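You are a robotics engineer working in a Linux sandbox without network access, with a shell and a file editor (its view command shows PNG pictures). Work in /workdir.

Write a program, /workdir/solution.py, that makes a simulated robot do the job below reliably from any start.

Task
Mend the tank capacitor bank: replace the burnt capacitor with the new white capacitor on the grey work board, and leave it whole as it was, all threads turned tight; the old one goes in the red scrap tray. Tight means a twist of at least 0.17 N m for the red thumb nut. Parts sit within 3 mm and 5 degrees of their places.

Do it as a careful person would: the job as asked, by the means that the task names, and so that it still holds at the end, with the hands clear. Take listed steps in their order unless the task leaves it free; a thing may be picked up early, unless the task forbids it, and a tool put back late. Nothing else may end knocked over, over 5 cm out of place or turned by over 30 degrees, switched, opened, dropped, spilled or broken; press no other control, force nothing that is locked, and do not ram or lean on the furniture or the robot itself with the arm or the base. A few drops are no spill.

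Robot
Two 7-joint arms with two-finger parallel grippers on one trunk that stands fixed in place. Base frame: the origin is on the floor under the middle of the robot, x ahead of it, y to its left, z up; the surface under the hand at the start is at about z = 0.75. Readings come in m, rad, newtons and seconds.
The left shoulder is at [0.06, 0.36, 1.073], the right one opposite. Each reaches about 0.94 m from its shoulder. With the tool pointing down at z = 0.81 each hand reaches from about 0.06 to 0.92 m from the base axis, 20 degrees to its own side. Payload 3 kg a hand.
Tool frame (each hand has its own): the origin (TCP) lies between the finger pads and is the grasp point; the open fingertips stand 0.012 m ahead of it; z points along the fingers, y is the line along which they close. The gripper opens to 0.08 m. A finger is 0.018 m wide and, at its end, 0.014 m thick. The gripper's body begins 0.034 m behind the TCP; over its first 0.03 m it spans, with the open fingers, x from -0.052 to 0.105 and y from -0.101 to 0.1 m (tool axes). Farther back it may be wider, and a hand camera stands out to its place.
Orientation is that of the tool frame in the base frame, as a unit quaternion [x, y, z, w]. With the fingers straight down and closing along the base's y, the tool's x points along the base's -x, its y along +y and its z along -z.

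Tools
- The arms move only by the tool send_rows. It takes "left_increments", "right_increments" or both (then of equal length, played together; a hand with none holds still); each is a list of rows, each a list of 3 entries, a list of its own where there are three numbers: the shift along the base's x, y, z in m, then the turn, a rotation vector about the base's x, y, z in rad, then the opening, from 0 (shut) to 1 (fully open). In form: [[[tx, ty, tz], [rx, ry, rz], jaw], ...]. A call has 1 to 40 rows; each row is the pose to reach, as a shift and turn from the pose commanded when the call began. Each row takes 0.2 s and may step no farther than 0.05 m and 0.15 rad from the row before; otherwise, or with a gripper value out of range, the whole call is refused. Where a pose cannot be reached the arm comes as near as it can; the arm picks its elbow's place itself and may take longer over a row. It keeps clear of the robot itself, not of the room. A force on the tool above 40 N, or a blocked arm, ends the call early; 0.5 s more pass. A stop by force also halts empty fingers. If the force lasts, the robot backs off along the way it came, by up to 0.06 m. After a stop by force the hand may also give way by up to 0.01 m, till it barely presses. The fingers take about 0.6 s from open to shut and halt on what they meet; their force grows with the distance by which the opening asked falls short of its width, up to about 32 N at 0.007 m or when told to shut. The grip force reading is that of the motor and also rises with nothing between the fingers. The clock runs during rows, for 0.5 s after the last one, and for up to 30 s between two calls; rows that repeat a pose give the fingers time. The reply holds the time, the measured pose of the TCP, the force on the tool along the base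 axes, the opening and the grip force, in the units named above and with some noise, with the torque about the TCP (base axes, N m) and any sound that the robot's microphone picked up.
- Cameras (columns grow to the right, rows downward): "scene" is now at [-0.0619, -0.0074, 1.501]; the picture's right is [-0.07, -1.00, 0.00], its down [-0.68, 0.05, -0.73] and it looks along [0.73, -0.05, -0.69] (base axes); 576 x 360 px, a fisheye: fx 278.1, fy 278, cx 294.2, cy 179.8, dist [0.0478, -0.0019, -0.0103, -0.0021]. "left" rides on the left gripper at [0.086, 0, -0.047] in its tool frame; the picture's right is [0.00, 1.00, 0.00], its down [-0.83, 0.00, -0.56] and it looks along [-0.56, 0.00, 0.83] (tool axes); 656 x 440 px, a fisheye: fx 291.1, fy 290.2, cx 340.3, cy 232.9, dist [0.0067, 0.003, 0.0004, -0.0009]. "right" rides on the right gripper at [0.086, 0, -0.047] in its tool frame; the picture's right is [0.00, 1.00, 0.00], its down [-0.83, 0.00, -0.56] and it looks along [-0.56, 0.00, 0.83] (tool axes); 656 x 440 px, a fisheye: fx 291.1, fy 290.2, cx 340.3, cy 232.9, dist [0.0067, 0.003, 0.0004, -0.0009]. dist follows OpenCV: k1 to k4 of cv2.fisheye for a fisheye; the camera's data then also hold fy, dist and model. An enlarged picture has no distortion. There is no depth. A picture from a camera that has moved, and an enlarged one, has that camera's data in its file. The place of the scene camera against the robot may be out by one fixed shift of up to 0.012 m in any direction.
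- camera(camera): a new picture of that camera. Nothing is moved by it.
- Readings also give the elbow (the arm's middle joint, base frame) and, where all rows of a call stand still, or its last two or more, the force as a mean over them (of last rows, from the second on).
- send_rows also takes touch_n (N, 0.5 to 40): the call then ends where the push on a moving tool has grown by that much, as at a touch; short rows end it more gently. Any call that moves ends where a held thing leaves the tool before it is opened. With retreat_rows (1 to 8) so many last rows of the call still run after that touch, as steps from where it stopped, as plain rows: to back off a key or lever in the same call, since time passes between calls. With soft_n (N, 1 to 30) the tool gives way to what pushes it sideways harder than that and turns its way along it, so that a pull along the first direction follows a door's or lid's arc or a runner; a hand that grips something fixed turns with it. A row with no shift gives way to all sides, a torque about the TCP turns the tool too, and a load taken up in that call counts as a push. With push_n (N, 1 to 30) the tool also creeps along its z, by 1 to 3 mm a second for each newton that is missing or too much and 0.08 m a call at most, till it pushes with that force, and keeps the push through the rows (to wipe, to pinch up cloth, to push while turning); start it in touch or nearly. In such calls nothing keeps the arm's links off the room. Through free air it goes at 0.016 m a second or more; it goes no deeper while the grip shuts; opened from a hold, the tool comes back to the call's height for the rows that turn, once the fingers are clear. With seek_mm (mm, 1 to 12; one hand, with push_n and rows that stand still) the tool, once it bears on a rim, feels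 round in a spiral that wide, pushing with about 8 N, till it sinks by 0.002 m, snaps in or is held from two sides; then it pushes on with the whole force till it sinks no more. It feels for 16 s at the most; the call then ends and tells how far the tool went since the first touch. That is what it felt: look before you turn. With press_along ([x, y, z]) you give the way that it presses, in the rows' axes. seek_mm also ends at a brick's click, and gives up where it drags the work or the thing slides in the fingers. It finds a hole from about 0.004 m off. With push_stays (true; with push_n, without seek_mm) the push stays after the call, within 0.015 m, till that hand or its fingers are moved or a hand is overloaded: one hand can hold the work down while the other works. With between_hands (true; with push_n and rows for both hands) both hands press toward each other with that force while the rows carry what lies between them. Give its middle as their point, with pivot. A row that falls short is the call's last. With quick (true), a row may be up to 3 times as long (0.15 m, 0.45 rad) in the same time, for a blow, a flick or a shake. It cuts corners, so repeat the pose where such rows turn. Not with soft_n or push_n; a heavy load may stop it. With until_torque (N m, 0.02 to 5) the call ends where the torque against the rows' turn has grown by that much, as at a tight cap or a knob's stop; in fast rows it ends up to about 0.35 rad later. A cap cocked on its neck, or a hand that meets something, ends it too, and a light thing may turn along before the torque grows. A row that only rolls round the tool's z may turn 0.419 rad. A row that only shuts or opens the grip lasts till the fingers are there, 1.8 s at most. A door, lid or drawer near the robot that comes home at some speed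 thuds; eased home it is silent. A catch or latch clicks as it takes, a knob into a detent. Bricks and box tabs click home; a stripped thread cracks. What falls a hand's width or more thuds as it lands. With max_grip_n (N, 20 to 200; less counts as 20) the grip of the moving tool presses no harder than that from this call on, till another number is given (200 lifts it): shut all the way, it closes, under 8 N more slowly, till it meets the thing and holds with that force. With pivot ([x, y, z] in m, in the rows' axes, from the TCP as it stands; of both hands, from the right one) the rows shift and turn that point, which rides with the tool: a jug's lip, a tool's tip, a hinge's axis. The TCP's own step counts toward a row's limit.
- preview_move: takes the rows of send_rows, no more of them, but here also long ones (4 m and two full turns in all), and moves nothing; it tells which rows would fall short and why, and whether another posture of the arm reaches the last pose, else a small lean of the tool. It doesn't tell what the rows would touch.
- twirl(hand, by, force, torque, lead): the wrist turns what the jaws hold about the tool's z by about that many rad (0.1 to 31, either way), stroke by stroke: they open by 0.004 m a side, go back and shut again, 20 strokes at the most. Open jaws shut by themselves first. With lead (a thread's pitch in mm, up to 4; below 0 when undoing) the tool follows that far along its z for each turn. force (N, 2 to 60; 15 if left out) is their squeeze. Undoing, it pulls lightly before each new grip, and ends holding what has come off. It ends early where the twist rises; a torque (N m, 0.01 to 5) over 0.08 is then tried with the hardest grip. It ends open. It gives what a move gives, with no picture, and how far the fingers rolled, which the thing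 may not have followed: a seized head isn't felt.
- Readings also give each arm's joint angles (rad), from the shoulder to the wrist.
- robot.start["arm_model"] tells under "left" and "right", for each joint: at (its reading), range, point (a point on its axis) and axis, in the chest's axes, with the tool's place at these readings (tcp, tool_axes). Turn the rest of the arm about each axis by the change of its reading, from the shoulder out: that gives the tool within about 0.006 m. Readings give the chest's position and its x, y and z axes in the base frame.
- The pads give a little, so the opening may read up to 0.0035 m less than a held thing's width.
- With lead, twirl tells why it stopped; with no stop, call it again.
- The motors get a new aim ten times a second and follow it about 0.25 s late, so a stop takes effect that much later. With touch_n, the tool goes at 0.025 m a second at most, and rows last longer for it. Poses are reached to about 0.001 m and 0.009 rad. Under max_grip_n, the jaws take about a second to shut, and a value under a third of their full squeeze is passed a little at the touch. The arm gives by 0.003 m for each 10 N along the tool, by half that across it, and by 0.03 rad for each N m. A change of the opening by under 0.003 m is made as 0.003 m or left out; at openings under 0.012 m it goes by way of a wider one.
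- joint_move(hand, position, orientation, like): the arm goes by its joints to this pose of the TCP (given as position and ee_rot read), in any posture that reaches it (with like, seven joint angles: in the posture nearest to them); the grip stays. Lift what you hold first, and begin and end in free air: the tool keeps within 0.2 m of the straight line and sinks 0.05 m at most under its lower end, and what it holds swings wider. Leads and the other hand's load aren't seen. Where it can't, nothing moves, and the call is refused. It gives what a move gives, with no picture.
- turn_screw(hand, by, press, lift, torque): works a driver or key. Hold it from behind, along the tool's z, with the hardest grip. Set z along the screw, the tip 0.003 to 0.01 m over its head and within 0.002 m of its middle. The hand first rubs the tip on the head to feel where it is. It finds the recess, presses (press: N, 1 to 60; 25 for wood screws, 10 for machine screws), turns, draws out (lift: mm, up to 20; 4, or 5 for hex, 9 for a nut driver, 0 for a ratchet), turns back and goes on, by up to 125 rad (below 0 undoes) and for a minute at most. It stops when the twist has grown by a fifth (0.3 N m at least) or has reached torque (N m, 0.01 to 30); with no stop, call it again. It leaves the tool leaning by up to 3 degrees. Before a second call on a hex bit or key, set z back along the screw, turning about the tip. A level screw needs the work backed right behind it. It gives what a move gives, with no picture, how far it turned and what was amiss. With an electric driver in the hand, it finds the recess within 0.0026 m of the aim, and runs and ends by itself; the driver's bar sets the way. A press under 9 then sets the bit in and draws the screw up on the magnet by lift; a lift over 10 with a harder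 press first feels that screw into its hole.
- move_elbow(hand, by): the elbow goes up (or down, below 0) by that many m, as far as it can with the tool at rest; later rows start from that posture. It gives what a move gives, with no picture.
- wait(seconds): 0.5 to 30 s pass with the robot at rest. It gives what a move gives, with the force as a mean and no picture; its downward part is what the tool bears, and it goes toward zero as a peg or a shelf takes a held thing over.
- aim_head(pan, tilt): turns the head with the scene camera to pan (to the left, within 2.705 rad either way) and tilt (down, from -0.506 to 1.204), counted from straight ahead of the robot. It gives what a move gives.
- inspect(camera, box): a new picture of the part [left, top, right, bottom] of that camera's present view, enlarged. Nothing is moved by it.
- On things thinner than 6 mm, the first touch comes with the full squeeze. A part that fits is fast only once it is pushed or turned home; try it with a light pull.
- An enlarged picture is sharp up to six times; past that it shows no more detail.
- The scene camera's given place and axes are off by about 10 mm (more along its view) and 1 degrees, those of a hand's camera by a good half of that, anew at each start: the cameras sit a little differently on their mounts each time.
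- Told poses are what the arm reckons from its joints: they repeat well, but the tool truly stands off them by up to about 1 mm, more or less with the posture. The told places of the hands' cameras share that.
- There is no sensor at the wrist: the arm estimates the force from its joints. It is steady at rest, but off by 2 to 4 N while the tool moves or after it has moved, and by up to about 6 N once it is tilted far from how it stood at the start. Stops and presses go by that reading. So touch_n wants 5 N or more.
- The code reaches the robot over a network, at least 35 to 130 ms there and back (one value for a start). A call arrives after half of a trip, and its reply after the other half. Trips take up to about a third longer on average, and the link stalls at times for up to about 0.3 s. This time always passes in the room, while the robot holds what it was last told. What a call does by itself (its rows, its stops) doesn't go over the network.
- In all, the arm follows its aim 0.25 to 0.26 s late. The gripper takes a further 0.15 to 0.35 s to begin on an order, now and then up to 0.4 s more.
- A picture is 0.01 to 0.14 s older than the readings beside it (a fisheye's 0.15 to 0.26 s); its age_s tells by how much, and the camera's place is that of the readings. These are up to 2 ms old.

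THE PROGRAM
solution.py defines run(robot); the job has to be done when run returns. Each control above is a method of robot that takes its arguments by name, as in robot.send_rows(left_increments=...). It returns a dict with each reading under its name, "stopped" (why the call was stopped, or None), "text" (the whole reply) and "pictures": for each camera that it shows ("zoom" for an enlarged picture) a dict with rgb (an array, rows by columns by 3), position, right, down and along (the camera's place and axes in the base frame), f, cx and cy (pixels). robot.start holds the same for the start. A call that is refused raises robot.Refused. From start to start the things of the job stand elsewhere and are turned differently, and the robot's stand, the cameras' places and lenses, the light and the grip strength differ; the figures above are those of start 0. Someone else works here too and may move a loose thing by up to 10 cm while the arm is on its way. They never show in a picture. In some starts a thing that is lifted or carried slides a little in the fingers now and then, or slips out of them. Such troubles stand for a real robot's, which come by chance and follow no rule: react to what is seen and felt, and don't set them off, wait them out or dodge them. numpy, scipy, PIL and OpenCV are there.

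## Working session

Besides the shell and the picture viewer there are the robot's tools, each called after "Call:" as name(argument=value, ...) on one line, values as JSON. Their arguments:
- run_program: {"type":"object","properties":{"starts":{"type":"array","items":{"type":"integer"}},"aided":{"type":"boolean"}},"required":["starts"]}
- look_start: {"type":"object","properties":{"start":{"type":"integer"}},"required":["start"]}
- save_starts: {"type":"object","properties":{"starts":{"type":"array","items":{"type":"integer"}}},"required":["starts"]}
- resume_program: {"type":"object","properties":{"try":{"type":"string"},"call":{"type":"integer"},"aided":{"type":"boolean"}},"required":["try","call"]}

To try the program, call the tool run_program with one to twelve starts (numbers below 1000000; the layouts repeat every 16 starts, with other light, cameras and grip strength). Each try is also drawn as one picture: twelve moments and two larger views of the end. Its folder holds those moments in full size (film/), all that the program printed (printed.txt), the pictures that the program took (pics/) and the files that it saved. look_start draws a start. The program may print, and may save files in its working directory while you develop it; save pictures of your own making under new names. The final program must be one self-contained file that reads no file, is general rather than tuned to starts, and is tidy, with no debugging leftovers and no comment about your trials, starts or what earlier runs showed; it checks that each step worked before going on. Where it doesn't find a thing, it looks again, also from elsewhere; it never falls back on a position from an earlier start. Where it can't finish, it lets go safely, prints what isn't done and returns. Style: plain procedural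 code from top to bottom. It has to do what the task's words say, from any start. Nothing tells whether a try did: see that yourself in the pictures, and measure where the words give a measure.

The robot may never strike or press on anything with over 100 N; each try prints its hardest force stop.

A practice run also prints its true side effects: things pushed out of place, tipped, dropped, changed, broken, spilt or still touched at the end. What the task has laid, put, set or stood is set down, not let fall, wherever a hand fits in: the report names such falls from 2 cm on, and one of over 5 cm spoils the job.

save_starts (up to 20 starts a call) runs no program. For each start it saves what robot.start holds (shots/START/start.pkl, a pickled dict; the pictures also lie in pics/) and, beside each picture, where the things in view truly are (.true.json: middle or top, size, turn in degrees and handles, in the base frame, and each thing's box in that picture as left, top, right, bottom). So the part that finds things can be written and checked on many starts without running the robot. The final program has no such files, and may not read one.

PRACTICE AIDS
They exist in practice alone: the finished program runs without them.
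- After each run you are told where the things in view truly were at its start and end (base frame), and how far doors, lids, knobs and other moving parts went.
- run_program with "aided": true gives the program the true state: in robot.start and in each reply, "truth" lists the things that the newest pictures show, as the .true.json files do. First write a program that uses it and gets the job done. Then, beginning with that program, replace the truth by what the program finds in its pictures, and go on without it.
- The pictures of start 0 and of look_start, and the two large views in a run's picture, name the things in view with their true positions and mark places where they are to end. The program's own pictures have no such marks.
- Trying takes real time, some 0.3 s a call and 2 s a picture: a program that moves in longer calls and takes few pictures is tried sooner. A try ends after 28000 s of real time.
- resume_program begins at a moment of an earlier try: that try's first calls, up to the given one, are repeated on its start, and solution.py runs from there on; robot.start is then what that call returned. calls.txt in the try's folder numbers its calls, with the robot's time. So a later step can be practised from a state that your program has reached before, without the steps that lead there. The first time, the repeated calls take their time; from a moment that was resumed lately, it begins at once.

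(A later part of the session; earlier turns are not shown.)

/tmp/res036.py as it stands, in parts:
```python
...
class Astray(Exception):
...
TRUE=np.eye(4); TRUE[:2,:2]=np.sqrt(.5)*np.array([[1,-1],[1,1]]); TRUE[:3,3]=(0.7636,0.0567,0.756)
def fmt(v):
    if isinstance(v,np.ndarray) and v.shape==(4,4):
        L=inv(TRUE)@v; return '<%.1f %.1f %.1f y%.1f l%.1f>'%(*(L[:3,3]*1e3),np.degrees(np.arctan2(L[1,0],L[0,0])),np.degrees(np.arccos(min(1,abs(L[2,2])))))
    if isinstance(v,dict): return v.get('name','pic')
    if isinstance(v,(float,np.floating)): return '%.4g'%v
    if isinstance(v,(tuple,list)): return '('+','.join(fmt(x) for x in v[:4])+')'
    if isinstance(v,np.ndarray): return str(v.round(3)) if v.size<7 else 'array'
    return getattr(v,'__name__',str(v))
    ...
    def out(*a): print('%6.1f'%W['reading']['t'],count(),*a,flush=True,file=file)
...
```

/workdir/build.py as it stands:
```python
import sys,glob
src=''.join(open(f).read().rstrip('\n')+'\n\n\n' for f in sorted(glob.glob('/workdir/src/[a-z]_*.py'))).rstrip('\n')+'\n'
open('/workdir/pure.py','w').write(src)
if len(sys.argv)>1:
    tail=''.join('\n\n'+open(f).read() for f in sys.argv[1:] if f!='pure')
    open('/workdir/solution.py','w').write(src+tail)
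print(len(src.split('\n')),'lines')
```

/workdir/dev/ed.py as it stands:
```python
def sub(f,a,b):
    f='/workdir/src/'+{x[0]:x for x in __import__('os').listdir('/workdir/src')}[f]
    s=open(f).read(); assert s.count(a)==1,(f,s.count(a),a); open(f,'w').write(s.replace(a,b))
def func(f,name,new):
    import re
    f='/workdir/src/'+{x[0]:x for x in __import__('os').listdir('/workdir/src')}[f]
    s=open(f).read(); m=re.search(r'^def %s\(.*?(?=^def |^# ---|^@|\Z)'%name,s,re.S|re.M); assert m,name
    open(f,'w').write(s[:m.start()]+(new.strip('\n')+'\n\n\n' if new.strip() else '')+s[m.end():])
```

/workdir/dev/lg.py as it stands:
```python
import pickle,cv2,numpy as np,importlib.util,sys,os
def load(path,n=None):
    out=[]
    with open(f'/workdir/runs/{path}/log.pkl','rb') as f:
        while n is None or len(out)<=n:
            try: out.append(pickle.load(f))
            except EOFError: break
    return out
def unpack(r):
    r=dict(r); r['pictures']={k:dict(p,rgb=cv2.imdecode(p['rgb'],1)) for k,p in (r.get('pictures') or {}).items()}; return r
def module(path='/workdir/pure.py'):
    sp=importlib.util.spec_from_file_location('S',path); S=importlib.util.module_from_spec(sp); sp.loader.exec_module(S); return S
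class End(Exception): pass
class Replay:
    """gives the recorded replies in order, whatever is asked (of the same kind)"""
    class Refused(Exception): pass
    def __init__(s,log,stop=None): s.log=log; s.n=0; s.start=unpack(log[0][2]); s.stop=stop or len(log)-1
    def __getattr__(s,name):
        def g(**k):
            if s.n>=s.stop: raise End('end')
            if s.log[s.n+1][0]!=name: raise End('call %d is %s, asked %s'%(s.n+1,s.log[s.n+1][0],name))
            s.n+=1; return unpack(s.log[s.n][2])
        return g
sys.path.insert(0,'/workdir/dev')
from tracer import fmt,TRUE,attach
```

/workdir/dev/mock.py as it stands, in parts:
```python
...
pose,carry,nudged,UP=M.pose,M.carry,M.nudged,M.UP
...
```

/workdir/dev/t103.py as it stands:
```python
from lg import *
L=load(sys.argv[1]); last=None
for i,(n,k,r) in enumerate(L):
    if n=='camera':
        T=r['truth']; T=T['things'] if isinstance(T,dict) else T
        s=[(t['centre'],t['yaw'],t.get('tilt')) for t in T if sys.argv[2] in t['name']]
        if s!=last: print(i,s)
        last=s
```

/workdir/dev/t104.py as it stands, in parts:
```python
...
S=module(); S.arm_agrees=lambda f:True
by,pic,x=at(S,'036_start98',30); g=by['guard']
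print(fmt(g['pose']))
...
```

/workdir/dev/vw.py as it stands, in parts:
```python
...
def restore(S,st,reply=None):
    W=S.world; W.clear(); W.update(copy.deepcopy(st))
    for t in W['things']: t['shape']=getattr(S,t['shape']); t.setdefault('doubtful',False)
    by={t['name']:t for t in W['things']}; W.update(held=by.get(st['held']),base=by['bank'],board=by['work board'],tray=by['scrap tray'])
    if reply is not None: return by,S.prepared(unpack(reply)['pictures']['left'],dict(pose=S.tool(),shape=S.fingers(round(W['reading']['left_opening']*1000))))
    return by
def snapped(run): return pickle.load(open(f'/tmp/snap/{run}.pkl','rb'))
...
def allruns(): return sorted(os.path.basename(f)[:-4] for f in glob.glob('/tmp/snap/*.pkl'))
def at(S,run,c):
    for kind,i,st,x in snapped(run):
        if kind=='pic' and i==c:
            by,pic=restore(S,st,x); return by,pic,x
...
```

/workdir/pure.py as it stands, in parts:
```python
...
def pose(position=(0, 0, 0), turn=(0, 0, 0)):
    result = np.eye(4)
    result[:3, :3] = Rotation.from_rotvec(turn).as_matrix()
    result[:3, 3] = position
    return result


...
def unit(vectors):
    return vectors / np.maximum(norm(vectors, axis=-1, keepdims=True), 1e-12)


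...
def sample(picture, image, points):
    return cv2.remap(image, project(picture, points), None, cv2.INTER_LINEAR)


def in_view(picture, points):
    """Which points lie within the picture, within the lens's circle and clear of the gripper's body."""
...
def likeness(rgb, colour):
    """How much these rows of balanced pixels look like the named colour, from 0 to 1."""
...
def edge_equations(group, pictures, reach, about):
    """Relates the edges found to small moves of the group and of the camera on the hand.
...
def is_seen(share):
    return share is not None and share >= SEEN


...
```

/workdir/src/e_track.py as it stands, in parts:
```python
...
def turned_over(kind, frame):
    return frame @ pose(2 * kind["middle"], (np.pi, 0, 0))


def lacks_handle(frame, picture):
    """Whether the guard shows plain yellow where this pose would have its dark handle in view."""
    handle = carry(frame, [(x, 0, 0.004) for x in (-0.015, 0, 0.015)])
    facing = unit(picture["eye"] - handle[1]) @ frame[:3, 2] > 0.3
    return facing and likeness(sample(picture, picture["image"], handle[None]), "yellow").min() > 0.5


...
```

```bash
cd /workdir/dev && cat > t105.py <<'E'
from vw import *
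S=module()
n=bad=hit=m=0; worst=0
for run in allruns():
    for kind,i,st,x in snapped(run):
        if kind!='pic' or i<20: continue
        try: by,pic=restore(S,st,x)
        except Exception as e: continue
        g=by['guard']
        if g['pose'] is None or g['place']=='held': continue
        if S.norm(pic['eye']-g['pose'][:3,3])>0.25 or not S.in_view(pic,g['pose'][None,:3,3])[0]: continue
        sh=S.edge_equations([g],[pic],0.0015,g['pose'])[2]
        if not S.is_seen(sh): continue
        n+=1
        if S.lacks_handle(g['pose'],pic): bad+=1; print('flip',run,i,fmt(g['pose']),sh)
        h=S.carry(g['pose'],[(x,0,0.004) for x in (-0.015,0,0.015)])
        if S.unit(pic['eye']-h[1])@g['pose'][:3,2]>0.3: worst=max(worst,S.likeness(S.sample(pic,pic['image'],h[None]),'yellow').min())
        if g['pose'][2,2]<-0.3:
            m+=1; hit+=bool(S.lacks_handle(S.turned_over(S.GUARD,g['pose']),pic))
print(n,'views',bad,'false flips, worst',worst,'; wrong-way poses caught',hit,'of',m)
E
time python3 t105.py; cat many.sh; sed -n 1,40p mock.py | cut -c1-170
```

```text
flip 012_start13 46 <-1.1 0.5 81.0 y-0.2 l0.0> 0.9075813609467456
flip 012_start13 255 <-1.1 0.8 81.0 y-0.8 l0.0> 0.7600522572216577
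flip 012_start13 299 <-0.4 5.0 81.0 y0.9 l0.0> 0.70525
flip 012_start4 278 <2.5 1.4 80.8 y0.0 l0.0> 0.7471783865673526
flip 012_start4 301 <3.3 1.9 80.8 y0.1 l0.0> 0.763753086419753
flip 012_start7 45 <1.2 -0.3 81.2 y0.1 l0.0> 0.9205621301775148
flip 012_start7 199 <3.5 157.1 -6.0 y0.1 l0.0> 1.0
flip 012_start7 304 <4.2 0.8 81.2 y0.6 l0.0> 0.7627551020408163
flip 012_start9 263 <-0.1 -2.7 81.0 y-0.4 l0.0> 0.7300333865582813
flip 012_start9 305 <1.2 -1.0 81.0 y-0.1 l0.0> 0.7420582986317669
flip 013_start16 121 <4.0 158.6 -6.6 y0.0 l0.0> 0.987531887755102
flip 013_start19 44 <-0.1 -1.0 81.0 y0.1 l0.0> 0.9467455621301776
flip 013_start19 229 <0.2 -1.8 81.0 y-0.1 l0.0> 0.9288978637474757
flip 013_start19 267 <1.5 -0.2 81.0 y1.1 l0.0> 0.9841425619834712
flip 013_start21 44 <0.4 -0.1 81.2 y0.1 l0.0> 0.9190311418685121
flip 013_start21 243 <-0.8 158.5 -5.8 y0.3 l0.0> 0.8619384765625
flip 013_start21 333 <1.1 -0.1 81.2 y0.2 l0.0> 0.7867813490267089
flip 013_start21 378 <2.2 -0.0 81.2 y-0.6 l0.0> 0.7823724007561438
flip 013_start26 219 <-1.0 1.0 80.5 y-0.1 l0.0> 0.9737273050907796
flip 013_start26 232 <-0.7 0.1 80.5 y0.5 l0.0> 0.9323337178008457
flip 013_start27 261 <-1.0 -0.4 81.0 y0.3 l0.0> 0.7729855371900828
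flip 013_start27 282 <-0.5 1.9 81.0 y1.2 l0.0> 0.7679826933477556
flip 013_start28 44 <-0.6 0.9 80.6 y-0.0 l0.0> 0.93298143086059
flip 013_start28 103 <-0.6 157.7 -6.4 y0.1 l0.0> 1.0
flip 013_start28 116 <-1.0 157.4 -6.4 y0.1 l0.0> 1.0
flip 013_start28 170 <-0.4 157.7 -6.4 y0.0 l0.0> 0.956640625
flip 013_start28 175 <-1.6 158.9 -6.4 y-0.1 l0.0> 0.85166015625
flip 013_start28 248 <-0.2 2.2 80.6 y-0.2 l0.0> 0.7919012345679013
flip 013_start28 288 <-0.1 3.6 80.6 y0.2 l0.0> 0.7873966942148761
flip 013_start33 44 <0.3 -0.4 80.6 y-0.0 l0.0> 0.9467455621301776
flip 013_start33 116 <1.5 157.1 -6.0 y-0.2 l0.0> 1.0
flip 016_start17 45 <0.9 -1.0 81.1 y0.0 l0.0> 0.959562635498162
flip 016_start17 141 <0.9 156.8 -5.7 y-0.1 l0.0> 1.0
flip 016_start17 223 <0.2 157.7 -5.7 y-0.1 l0.0> 1.0
flip 016_start17 320 <0.8 -2.3 81.1 y0.2 l0.0> 0.9791935843172198
flip 016_start21 44 <0.8 -0.2 81.2 y0.1 l0.0> 0.9323337178008457
flip 016_start21 333 <1.4 -0.2 81.2 y-1.0 l0.0> 0.7732910819375283
flip 016_start24 270 <-0.5 1.6 81.0 y-0.5 l0.0> 0.9707036011080333
flip 016_start24 291 <0.6 4.7 81.0 y0.9 l0.0> 0.8121170077465603
flip 016_start24 316 <0.0 5.0 81.0 y0.6 l0.0> 0.6308736985061113
flip 016_start30 289 <0.1 1.2 81.1 y-0.3 l0.0> 0.9839608931166601
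flip 016_start30 296 <0.4 1.8 81.1 y-0.0 l0.0> 0.7444731404958678
flip 016_start34 44 <1.2 0.7 81.2 y0.2 l0.0> 0.9865754437869823
flip 016_start34 316 <1.5 -0.0 81.2 y0.0 l0.0> 0.7662118101678541
flip 016_start34 339 <1.6 1.5 81.2 y0.2 l0.0> 0.763753086419753
flip 016_start35 283 <-1.7 -1.5 81.0 y-0.8 l0.0> 0.7549621928166351
flip 016_start35 302 <-0.9 0.6 81.0 y-0.0 l0.0> 0.7823724007561438
flip 016_start35 323 <-1.0 0.5 81.0 y-0.7 l0.0> 0.7662118101678541
flip 016_start36 44 <0.2 -0.4 81.5 y0.1 l0.0> 0.9467455621301776
flip 016_start36 107 <1.6 156.9 -6.1 y-0.2 l0.0> 1.0
flip 016_start36 315 <0.5 -0.8 81.5 y-0.0 l0.0> 0.7826933477555436
flip 016_start36 317 <1.0 -0.4 81.5 y0.0 l0.0> 0.7729855371900828
flip 016_start39 61 <0.4 -1.0 81.0 y0.2 l0.0> 0.9205621301775148
flip 016_start39 137 <-0.6 157.1 -6.0 y0.7 l0.0> 1.0
flip 016_start43 45 <-0.5 0.2 81.2 y-0.1 l0.0> 0.9190311418685121
flip 016_start43 259 <-1.4 0.6 81.2 y-0.5 l0.0> 0.8957939508506616
flip 016_start43 276 <-1.0 0.4 81.2 y-0.6 l0.0> 0.6235822306238186
flip 016_start43 278 <-0.7 1.4 81.2 y-0.2 l0.0> 0.7823724007561438
flip 017_start10 78 <-0.9 -0.6 81.0 y0.1 l0.0> 0.9462343293430107
flip 017_start12 44 <0.8 0.1 80.7 y0.2 l0.0> 0.973224852071006
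flip 017_start12 133 <0.5 156.6 -5.9 y-0.2 l0.0> 0.9816481994459834
flip 017_start12 191 <-0.7 194.4 -5.9 y23.8 l0.0> 0.8619384765625
flip 017_start12 197 <-0.8 194.4 -5.9 y23.9 l0.0> 0.8619384765625
flip 017_start14 133 <-0.4 -1.3 80.9 y1.9 l0.0> 0.6853745541022592
flip 017_start4 62 <0.8 1.2 80.8 y-0.5 l0.0> 0.973224852071006
flip 017_start5 63 <-0.6 -1.9 81.2 y-0.4 l0.0> 0.906701856913941
flip 017_start7 47 <1.1 -1.1 81.2 y0.1 l0.0> 0.9703938433680398
flip 017_start7 62 <1.2 -0.7 81.2 y0.2 l0.0> 0.9075813609467456
flip 017_start8 47 <-2.0 -1.6 80.9 y-0.6 l0.0> 0.9853074792243768
flip 017_start8 63 <-1.8 -1.4 80.9 y-0.5 l0.0> 0.93298143086059
flip 018_start44 45 <0.0 1.3 81.1 y0.1 l0.0> 0.9591695501730104
flip 018_start44 83 <0.6 157.3 -5.9 y0.2 l0.0> 1.0
flip 018_start44 177 <0.2 157.9 -5.9 y-0.0 l0.0> 0.8518324977049644
flip 018_start44 183 <-0.9 159.0 -5.9 y-0.1 l0.0> 0.9863129565551711
flip 018_start44 198 <0.3 158.2 -5.9 y-0.1 l0.0> 1.0
flip 018_start44 231 <0.3 1.6 81.1 y0.3 l0.0> 0.9587687481619449
flip 018_start44 244 <0.2 2.3 81.1 y0.3 l0.0> 0.9561883656509695
flip 018_start44 265 <0.3 2.2 81.1 y-0.2 l0.0> 0.7672499999999999
flip 018_start44 282 <0.1 2.5 81.1 y-0.1 l0.0> 0.5260374939913475
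flip 018_start44 284 <0.6 3.3 81.1 y0.4 l0.0> 0.9707036011080333
flip 018_start45 179 <-0.3 156.1 -5.5 y-0.0 l0.0> 0.672562628065305
flip 018_start45 263 <1.3 -0.7 81.6 y0.2 l0.0> 0.9000434027777778
flip 018_start45 301 <1.3 -1.0 81.6 y0.1 l0.0> 0.7627551020408163
flip 018_start45 303 <2.1 -0.2 81.6 y0.3 l0.0> 0.9561883656509695
flip 018_start46 71 <1.1 -0.4 81.1 y0.0 l0.0> 0.9755617112957833
flip 018_start46 259 <1.7 0.0 81.1 y0.2 l0.0> 0.9863129565551711
flip 018_start46 316 <1.4 -0.1 81.1 y0.3 l0.0> 0.8959782086204134
flip 018_start47 288 <0.2 2.8 80.8 y1.4 l0.0> 0.7919012345679013
flip 018_start48 103 <1.2 156.7 -5.0 y0.1 l0.0> 0.9876419453363614
flip 018_start48 268 <1.1 -1.2 81.2 y0.3 l0.0> 0.987071330589849
flip 018_start48 368 <2.2 -1.4 81.2 y1.1 l0.0> 0.9710069444444445
flip 018_start51 45 <0.1 1.1 80.9 y0.1 l0.0> 0.93298143086059
flip 018_start51 147 <0.3 158.0 -6.1 y0.1 l0.0> 0.9700774656029599
flip 018_start51 188 <0.3 158.0 -6.1 y0.1 l0.0> 0.712890625
flip 018_start51 282 <-0.2 2.6 80.9 y0.1 l0.0> 0.7896730210831966
flip 018_start52 45 <0.0 -0.9 80.1 y-0.0 l0.0> 0.9729663493260439
flip 018_start52 93 <0.3 156.2 -5.9 y-1.0 l0.0> 1.0
flip 018_start53 270 <3.3 -1.1 80.8 y-0.4 l0.0> 0.7777777777777778
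flip 018_start54 289 <-2.6 0.5 80.9 y-0.0 l0.0> 0.7845993756503643
flip 018_start54 308 <-1.3 2.5 80.9 y1.0 l0.0> 0.7777777777777778
flip 018_start54 310 <-1.1 2.2 80.9 y1.1 l0.0> 1.0
flip 018_start55 312 <0.0 -0.1 81.4 y-0.2 l0.0> 0.7823724007561438
flip 018_start55 359 <-0.3 0.4 81.4 y-0.2 l0.0> 0.9703938433680398
flip 019_start0 44 <-0.8 -0.0 81.1 y-0.1 l0.0> 0.9198039400509003
flip 019_start0 125 <0.4 158.0 -5.6 y0.1 l0.0> 1.0
flip 019_start0 169 <0.4 158.0 -5.6 y0.1 l0.0> 1.0
flip 019_start0 175 <0.4 158.0 -5.6 y0.1 l0.0> 1.0
flip 019_start1 44 <0.6 0.1 81.0 y0.1 l0.0> 0.9865754437869823
flip 019_start10 45 <0.0 -0.5 81.1 y0.2 l0.0> 0.9729663493260439
flip 019_start3 387 <0.7 0.8 81.3 y0.1 l0.0> 0.956640625
flip 019_start4 44 <1.3 0.7 80.9 y0.0 l0.0> 0.9865754437869823
flip 019_start4 167 <1.2 157.4 -6.2 y0.3 l0.0> 1.0
flip 019_start5 45 <-0.0 -0.8 81.2 y0.0 l0.0> 0.906701856913941
flip 019_start7 45 <1.1 -0.3 81.2 y0.2 l0.0> 0.9467455621301776
flip 021_start0 44 <-0.8 0.1 80.9 y-0.0 l0.0> 0.9462343293430107
flip 021_start0 68 <-1.4 -0.4 80.9 y-0.5 l0.0> 1.0
flip 021_start0 185 <59.7 164.9 -6.1 y-0.6 l0.0> 1.0
flip 021_start0 358 <59.1 164.6 -6.1 y-0.8 l0.0> 0.951369652200677
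flip 021_start0 464 <0.0 1.3 80.9 y0.2 l0.0> 0.9561883656509695
flip 021_start1 380 <2.2 0.7 81.0 y-0.1 l0.0> 0.756057603382217
flip 021_start1 394 <2.1 0.9 81.0 y-0.0 l0.0> 0.9664973145594427
flip 021_start1 406 <2.3 0.9 81.0 y-0.1 l0.0> 0.9561883656509695
flip 021_start10 112 <-1.4 156.6 -5.3 y0.3 l0.0> 1.0
flip 021_start10 125 <-1.4 156.6 -5.3 y0.3 l0.0> 1.0
flip 021_start10 265 <-1.4 156.6 -5.3 y0.3 l0.0> 0.8213244481466055
flip 021_start10 278 <-1.4 156.6 -5.3 y0.3 l0.0> 0.8081632653061224
flip 021_start10 396 <0.5 -3.4 81.1 y0.6 l0.0> 0.7600522572216577
flip 021_start10 398 <0.5 -3.0 81.1 y0.1 l0.0> 0.9851516523313717
flip 021_start15 49 <1.0 0.8 81.1 y0.1 l0.0> 0.93298143086059
flip 021_start4 233 <2.4 176.7 -6.1 y-9.2 l0.0> 0.987531887755102
flip 021_start5 152 <0.4 156.2 -5.1 y0.2 l0.0> 1.0
flip 021_start6 135 <-0.0 156.6 -4.9 y0.1 l0.0> 1.0
flip 021_start7 187 <0.9 156.0 -6.2 y0.1 l0.0> 0.8587264
flip 021_start7 204 <0.9 156.0 -6.2 y0.1 l0.0> 0.8343182627269491
flip 022_start57 213 <1.4 79.3 13.3 y-0.7 l1.4> 1.0
flip 022_start58 44 <-1.2 0.3 81.5 y0.2 l0.0> 0.973224852071006
flip 022_start58 127 <-3.4 158.3 -5.2 y0.5 l0.0> 1.0
flip 022_start58 199 <-3.4 158.3 -5.2 y0.5 l0.0> 1.0
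flip 022_start58 319 <-2.8 -0.5 81.5 y-0.5 l0.0> 0.7440166493236212
flip 022_start58 338 <-0.8 2.2 81.5 y0.5 l0.0> 0.7662118101678541
flip 022_start59 136 <1.2 158.3 -5.9 y0.4 l0.0> 0.7494521548575603
flip 022_start59 151 <1.2 158.3 -5.9 y0.4 l0.0> 1.0
flip 022_start59 255 <1.2 158.3 -5.9 y0.4 l0.0> 0.872265625
flip 022_start59 266 <1.2 158.3 -5.9 y0.4 l0.0> 0.775805747226832
flip 022_start59 394 <2.2 0.9 80.5 y0.1 l0.0> 0.9797941608905693
flip 022_start60 45 <-0.2 -0.6 81.0 y-0.0 l0.0> 0.9864454708266567
flip 022_start60 75 <-0.0 -1.1 81.0 y-0.1 l0.0> 0.9457131872356787
flip 022_start60 153 <0.5 156.9 -6.3 y-0.3 l0.0> 1.0
flip 022_start60 176 <0.5 156.9 -6.3 y-0.3 l0.0> 1.0
flip 022_start61 323 <-1.2 -0.5 81.1 y-0.0 l0.0> 0.7729855371900828
flip 022_start62 312 <1.4 -0.2 81.0 y-0.1 l0.0> 0.9597563537072044
flip 022_start62 319 <1.8 -0.0 81.0 y-0.2 l0.0> 0.9597563537072044
flip 022_start65 45 <-0.2 0.6 80.8 y0.2 l0.0> 0.959948224852071
flip 022_start65 96 <-19.6 136.9 10.0 y66.2 l37.8> 1.0
flip 022_start65 114 <-19.5 136.8 10.3 y66.2 l38.0> 1.0
flip 022_start65 134 <-19.5 137.1 10.2 y66.2 l37.9> 1.0
flip 022_start65 153 <-19.6 136.9 10.2 y66.2 l37.8> 1.0
flip 022_start65 172 <-19.5 136.7 10.4 y66.2 l37.9> 1.0
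flip 022_start65 191 <-19.4 137.1 10.0 y66.2 l37.7> 1.0
flip 022_start65 210 <-19.4 137.0 10.4 y66.2 l38.0> 1.0
flip 022_start65 229 <-19.6 136.8 10.2 y66.2 l37.9> 1.0
flip 022_start65 248 <-19.5 137.1 10.0 y66.2 l37.8> 1.0
flip 022_start67 45 <-0.7 -1.1 80.6 y0.0 l0.0> 0.973224852071006
flip 024_start72 296 <1.3 0.8 80.8 y-0.4 l0.0> 0.7777777777777778
flip 024_start72 298 <2.1 0.8 80.8 y-0.6 l0.0> 0.9703938433680398
flip 024_start74 61 <0.1 -0.6 81.2 y0.1 l0.0> 0.9591695501730104
flip 024_start74 419 <0.7 -2.6 81.2 y-0.8 l0.0> 0.7732910819375283
flip 024_start74 438 <2.6 -0.3 81.2 y0.1 l0.0> 0.9557265731100045
flip 024_start74 450 <2.0 -0.7 81.2 y0.1 l0.0> 0.9493158834027364
flip 025_start1 315 <1.8 0.1 81.1 y-0.2 l0.0> 0.756057603382217
flip 025_start14 45 <-0.7 0.0 80.9 y0.0 l0.0> 0.973224852071006
flip 025_start16 211 <1.5 156.4 -6.1 y-0.2 l0.0> 0.8414306640625
flip 025_start17 45 <0.7 -0.6 81.3 y0.1 l0.0> 0.9864454708266567
flip 025_start17 178 <1.9 156.1 -5.2 y0.2 l0.0> 0.855361461972588
flip 025_start17 293 <1.6 -1.5 81.3 y-0.1 l0.0> 0.7449847583103499
flip 025_start24 49 <-0.1 0.6 81.0 y0.1 l0.0> 0.9729663493260439
flip 025_start48 237 <2.6 -0.3 81.2 y-1.1 l0.0> 0.9587687481619449
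flip 025_start48 305 <2.6 -0.5 81.2 y-1.2 l0.0> 0.7622825484764543
flip 025_start50 44 <0.9 -0.2 81.3 y0.1 l0.0> 0.93298143086059
flip 025_start50 271 <0.8 -0.5 81.3 y-0.2 l0.0> 0.7919012345679013
flip 025_start50 288 <1.0 -1.0 81.3 y-0.3 l0.0> 0.7729855371900828
flip 025_start59 95 <1.2 157.1 -5.7 y0.1 l0.0> 0.8711468224981738
flip 025_start72 45 <0.3 0.5 80.7 y-0.0 l0.0> 0.9336168639053254
flip 025_start72 293 <1.0 0.9 80.7 y-0.7 l0.0> 0.7586776859504133
flip 025_start74 196 <1.4 155.5 -5.8 y0.1 l0.0> 0.850530101060202
flip 025_start74 306 <-0.1 -1.4 81.2 y0.3 l0.0> 0.7823724007561438
flip 032_start36 45 <0.4 -0.2 81.4 y0.1 l0.0> 0.93298143086059
flip 035_start98 44 <-0.2 -0.6 81.6 y0.2 l0.0> 0.9058054594386774
flip 035_start98 71 <-1.8 -1.7 81.6 y-0.5 l0.0> 0.9393659587565404
flip 035_start98 122 <-0.5 155.4 -5.4 y0.3 l0.0> 1.0
flip 035_start98 190 <-0.5 155.4 -5.4 y0.3 l0.0> 0.7613525390625
flip 035_start98 291 <-1.6 -1.5 81.6 y-0.6 l0.0> 0.7867813490267089
flip 035_start98 334 <-1.1 1.6 81.6 y-0.6 l0.0> 0.9411498415572658
2731 views 193 false flips, worst 1.0 ; wrong-way poses caught 3 of 4
#!/bin/bash
# usage: many.sh tag < lines of mock args
export OMP_NUM_THREADS=1 OPENBLAS_NUM_THREADS=1 TR=${TR:-1}; mkdir -p /tmp/m/$1; cp /workdir/pure.py /tmp/m/$1/sol.py; export SOL=/tmp/m/$1/sol.py
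xargs -P2 -I{} bash -c "python3 /workdir/dev/mock.py {} > '/tmp/m/$1/{}.txt' 2>&1"
"""python3 dev/mock.py LAYOUT SEED [faults]   faults: slide, drop=N:mode, move=name"""
import pickle,json,sys,os,time,importlib.util,numpy as np,cv2
from numpy.linalg import inv,norm
from scipy.spatial.transform import Rotation as Rot
sp=importlib.util.spec_from_file_location('M','/workdir/pure.py'); M=importlib.util.module_from_spec(sp); sp.loader.exec_module(M)
pose,carry,nudged,UP=M.pose,M.carry,M.nudged,M.UP
RED,BLUE,WHITE,YEL,BROWN,GREY,DARK,COP,MET=(200,45,40),(50,75,160),(205,200,185),(230,200,40),(135,80,55),(140,140,140),(35,28,24),(220,140,80),(170,165,160)
def dense(solids,step=0.0015):
    out=[]
    for s in solids:
        lo,hi=s['corners'].min(0),s['corners'].max(0)
        g=np.stack(np.meshgrid(*[np.linspace(a,b,int((b-a)/step)+2) for a,b in zip(lo,hi)]),-1).reshape(-1,3)
        d=(g@s['normals'].T-s['offsets']).max(1); out+=[g[(d<1e-6)&(d>-step)],s['corners']]
    return np.vstack(out)
def mk(name,kind,T,cols,extra=()):
    sol=list(zip(kind['filled'],cols+[cols[-1]]*30))+list(extra)
    return dict(name=name,kind=kind,T=T,sol=sol,pts=dense(kind['filled']) if 'width' in kind else None,seat=None,home=T.copy())
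NOM=pose(); NOM[:3,:3]=np.array([[0,1,0],[-0.8269,0,-0.5624],[-0.5624,0,0.8269]]).T; NOM[:3,:3]=Rot.from_matrix(NOM[:3,:3]).as_matrix(); NOM[:3,3]=[0.086,0,-0.047]
class Robot:
    class Refused(Exception): pass
    def __init__(s,n,seed,faults):
        s.rng=r=np.random.default_rng(seed); s.faults=faults; s.start=pickle.load(open(f'/workdir/shots/{n}/start.pkl','rb'))
        tr=[t for c in ('left','scene','right') for t in json.load(open(f'/workdir/shots/{n}/pics/000_{c}.true.json'))['things']]
        cap=[t for t in tr if t['name']=='white capacitor' and t['centre'][2]<0.79][0]; tray=[t for t in tr if t['name']=='red scrap tray'][0]
        B=pose((0.7636,0.0567,0.756),(0,0,np.pi/4)); s.base=mk('base',M.BASE,B.copy(),[BROWN,(30,29,28),MET,MET,DARK])
        s.things=[mk('board',M.BOARD,B,[GREY,(180,140,80),(180,140,80),(170,165,150)]),s.base]
        def seat(name,kind,x,z,cols,extra=()):
            t=mk(name,kind,B@pose((x,0,z)),cols,extra); t['seat']=(x,z); t['x']=x; s.things.append(t); return t
        bot=[(M.disc(0.0261,-0.0001,0.002),BLUE)]
        for k,x in enumerate(M.CUPS):
            if k==1: seat('burnt',M.BURNT,x,M.CAPACITOR_SEAT,[(45,38,33)])
            else: seat('cap%d'%k,M.CAPACITOR,x,M.CAPACITOR_SEAT,[BLUE,WHITE,BLUE,(300,300,300)])
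        seat('bar',M.BAR,0,M.BAR_SEAT,[RED,COP]); seat('guard',M.GUARD,0,M.GUARD_SEAT,[YEL,DARK])
        for k,x in enumerate(M.STUDS):
            seat('sleeve%d'%k,M.SLEEVE,x,M.SLEEVE_SEAT,[BLUE]); seat('nut%d'%k,M.NUT,x,M.NUT_SEAT,[RED])['gap']=-0.0002
        s.things.append(mk('new',M.CAPACITOR,pose(np.r_[cap['centre'][:2],0.756]),[BLUE,WHITE,BLUE,(300,300,300)]))
        s.things.append(mk('tray',M.TRAY,pose(np.r_[tray['top'][:2],0.756],(0,0,np.radians(tray['yaw']))),[(170,35,30),RED]))
        s.C=pose(s.start['left_position'],Rot.from_quat(s.start['left_ee_rot']).as_rotvec()); s.o=0.08; s.held=None; s.t=0; s.picks=0; s.npic=0
        s.r={k:v for k,v in s.start.items() if k!='pictures'}; s.err=np.zeros(3); s.off=r.normal(0,0.0003,3); s.cpu=time.process_time(); s.own=0
        s.mount=pose(r.normal(0,[0.004,0.004,0.008]),r.normal(0,0.006,3)); s.cast=r.uniform(0.93,1.07,3)*r.uniform(0.6,1.1)
real	0m46.852s
user	0m45.374s
sys	0m1.218s
```

```bash
cd /workdir && python3 - <<'E'
exec(open('/workdir/dev/ed.py').read())
func('e','lacks_handle','''
def lacks_handle(frame, picture):
    """Whether the guard is as yellow in the middle as elsewhere, though this pose has its handle in view."""
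    points = carry(frame, [(x, 0, 0.004) for x in np.linspace(-0.08, 0.08, 17)])
    _, green, blue = sample(picture, picture["image"], points[None])[0].T
    facing = unit(picture["eye"] - points[8]) @ frame[:3, 2] > 0.3
    return facing and (green - blue)[7:10].min() > max(0.7 * np.median(green - blue), 0.15)
''')
E
python3 build.py; cd dev; cat > t105.py <<'E'
from vw import *
S=module(); out=[]
def ratio(frame,pic):
    points = S.carry(frame, [(x, 0, 0.004) for x in np.linspace(-0.08, 0.08, 17)])
    _, g, b = S.sample(pic, pic["image"], points[None])[0].T
    return round(float((g-b)[7:10].min()),2),round(float(np.median(g-b)),2),round(float(S.unit(pic["eye"] - points[8]) @ frame[:3, 2]),2)
n=0; best=[]
for run in allruns():
    for kind,i,st,x in snapped(run):
        if kind!='pic' or i<20 and run!='036_start98': continue
        by,pic=restore(S,st,x); g=by['guard']
        if g['pose'] is None or g['place']=='held': continue
        if S.norm(pic['eye']-g['pose'][:3,3])>0.25 or not S.in_view(pic,g['pose'][None,:3,3])[0]: continue
        if not S.is_seen(S.edge_equations([g],[pic],0.0015,g['pose'])[2]): continue
        n+=1; r=ratio(g['pose'],pic)
        if S.lacks_handle(g['pose'],pic): print('flip',run,i,fmt(g['pose']),r)
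        elif r[2]>0.3: best.append(r[0])
        if g['pose'][2,2]<-0.3:
            w=S.turned_over(S.GUARD,g['pose']); out.append((run,i,bool(S.lacks_handle(w,pic)),ratio(w,pic)))
print(n,np.sort(best)[-5:]); print(out[:8])
by,pic,x=at(S,'036_start98',2)
for c in (2,4,6):
    by,pic,x=at(S,'036_start98',c); f=TRUE@S.pose((0.0071,0.1428,0.0096),(0,0,np.radians(-11.9))); print(c,S.lacks_handle(f,pic),ratio(f,pic))
E
python3 t105.py; tail -12 ../runs/022_start65/printed.txt | cut -c1-150; python3 t103.py 022_start65 guard
```

```text
1586 lines
flip 022_start65 96 <-19.6 136.9 10.0 y66.2 l37.8> (0.48, 0.49, 0.96)
flip 022_start65 114 <-19.5 136.8 10.3 y66.2 l38.0> (0.46, 0.51, 0.68)
flip 022_start65 134 <-19.5 137.1 10.2 y66.2 l37.9> (0.47, 0.49, 0.96)
flip 022_start65 153 <-19.6 136.9 10.2 y66.2 l37.8> (0.46, 0.47, 0.96)
flip 022_start65 172 <-19.5 136.7 10.4 y66.2 l37.9> (0.45, 0.47, 0.96)
flip 022_start65 191 <-19.4 137.1 10.0 y66.2 l37.7> (0.46, 0.47, 0.96)
flip 022_start65 210 <-19.4 137.0 10.4 y66.2 l38.0> (0.47, 0.48, 0.96)
flip 022_start65 229 <-19.6 136.8 10.2 y66.2 l37.9> (0.48, 0.51, 0.96)
flip 022_start65 248 <-19.5 137.1 10.0 y66.2 l37.8> (0.47, 0.49, 0.96)
2731 [0.09 0.09 0.09 0.09 0.1 ]
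[('036_start98', 24, False, (0.58, 0.58, 0.24)), ('036_start98', 26, True, (0.56, 0.56, 0.44)), ('036_start98', 46, True, (0.51, 0.51, 0.4)), ('036_start98', 48, True, (0.56, 0.54, 0.83))]
2 True (0.53, 0.54, 0.93)
4 True (0.47, 0.49, 0.86)
6 True (0.61, 0.61, 0.86)
Looking for the guard again: it slipped out of the fingers.
Looking for the guard again: the fingers did not close on it.
Looking for the guard again: the fingers did not close on it.
Looking for the guard again: the fingers did not close on it.
Looking for the guard again: the fingers did not close on it.
Looking for the guard again: the fingers did not close on it.
Looking for the guard again: the fingers did not close on it.
Looking for the guard again: the fingers did not close on it.
Looking for the guard again: the fingers did not close on it.
Looking for the guard again: the fingers did not close on it.
Stopped: the guard does not go where it belongs. Not done: taking the bank apart, putting the burnt capacitor in the tray, fitting the new capacitor, 
t 645.7 cpu 191
3 [([0.764, 0.057, 0.846], -135.0, 0)]
37 [([0.764, 0.057, 0.847], -135.0, 0)]
65 [([0.764, 0.058, 0.846], -135.0, 0)]
83 [([0.657, 0.141, 0.762], -69.0, 143)]
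```

```bash
cd /workdir/dev && grep -n "guard" ../runs/022_start65/trace.txt | sed -n 2,12p | cut -c1-150; sed -n 78,86p ../runs/022_start65/calls.txt | tr '\n' ';'; python3 -c "
from vw import *
print([e[1] for e in snapped('022_start65') if e[0]=='pic'][:20])"
```

```text
32: 183.5 70 > transfer guard parked
34: 186.3 72    aim plan_grasp guard parked 0.05 = <-0.1 1.1 98.3 y90.4 l0.0> 
35: 192.8 76    lift guard = None grip [ 0.2  0.  17.4]
36: 200.3 81 > find guard
37: 203.6 83    search guard (pic) = (<-31.5 113.9 -6.2 y68.4 l0.0>,0.4879) 
38: 209.9 85    search guard (pic) = (<-23.5 134.4 -6.2 y66.3 l0.0>,0.4391) 
39: 216.2 87    search guard (pic) = (<-29.6 114.7 -6.2 y66.0 l0.0>,0.9429) 
40: 223.6 91    search guard (pic,pic) 0.06 = (<-19.0 137.4 10.2 y66.1 l56.2>,0.4717) 
41: 223.6 91    search guard (pic,pic) 0.06 = (<-19.6 136.9 10.0 y66.2 l37.8>,1) 
42: 223.6 91    examine guard <-29.6 114.7 -6.2 y66.0 l0.0> = True <-19.6 136.9 10.0 y66.2 l37.8> loose
43: 245.4 97    aim plan_grasp guard parked 0.05 = <-28.6 140.8 27.6 y156.1 l30.1> 
78 197.8 s send_rows;79 199.2 s send_rows;80 200.3 s send_rows;81 202.4 s wait;82 203.6 s send_rows;83 203.7 s camera;84 209.9 s send_rows;85 209.9 s camera;86 216.2 s send_rows;[3, 5, 7, 9, 11, 17, 37, 42, 45, 65, 70, 72, 83, 85, 87, 89, 91, 96, 106, 108]
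```

```bash
cd /workdir; ls; ls dev | head -100; ls runs | tail -20; wc -l src/*.py; md5sum solution.py pure.py dev/final_033.py
```

```text
__pycache__
build.py
dev
m.png
m1.png
m2.png
pics
pure.py
runs
shots
solution.py
src
start0
summ.py
an.py
cal.pkl
calls.py
dropper.py
e1.py
e2.py
e3.py
e4.py
e5.py
e6.py
e7.py
e8.py
e9.py
ed.py
final_033.py
fstop.py
jn.py
lg.py
lg2.py
lg3.py
lib.py
many.sh
mock.py
mock0.py
mont.py
ortho.py
pv.py
rec.py
resume.py
show.py
slipat.py
snap.py
snapall.sh
t1.py
t10.py
t100.py
t101.py
t102.py
t103.py
t104.py
t105.py
t2.py
t20.py
t21.py
t22.py
t23.py
t24.py
t3.py
t30.py
t31.py
t32.py
t33.py
t34.py
t35.py
t36.py
t37.py
t38.py
t39.py
t4.py
t40.py
t41.py
t42.py
t43.py
t44.py
t45.py
t46.py
t47.py
t48.py
t5.py
t50.py
t51.py
t52.py
t53.py
t54.py
t55.py
t56.py
t57.py
t58.py
t59.py
t6.py
t60.py
t61.py
t62.py
t63.py
t64.py
t65.py
t66.py
t67.py
t68.py
t69.py
t7.py
t70.py
t8.py
t80.py
t81.py
t82.py
t83.py
t84.py
t85.py
t86.py
033_start87
033_start88
033_start89
033_start90
033_start91
034_start100
034_start101
034_start102
034_start103
034_start92
034_start93
034_start94
034_start95
034_start96
034_start97
034_start98
034_start99
035_start98
036_start98
037_start98
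  318 src/a_model.py
  255 src/b_see.py
  157 src/c_move.py
  206 src/d_plan.py
  190 src/e_track.py
  291 src/f_handle.py
  168 src/g_run.py
 1585 total
6f8866c786ead3a45eee5f776291163d  solution.py
28fffe5522169e9fa1febbf9c6018047  pure.py
837e11ccc25f00d7587f41c681576357  dev/final_033.py
```

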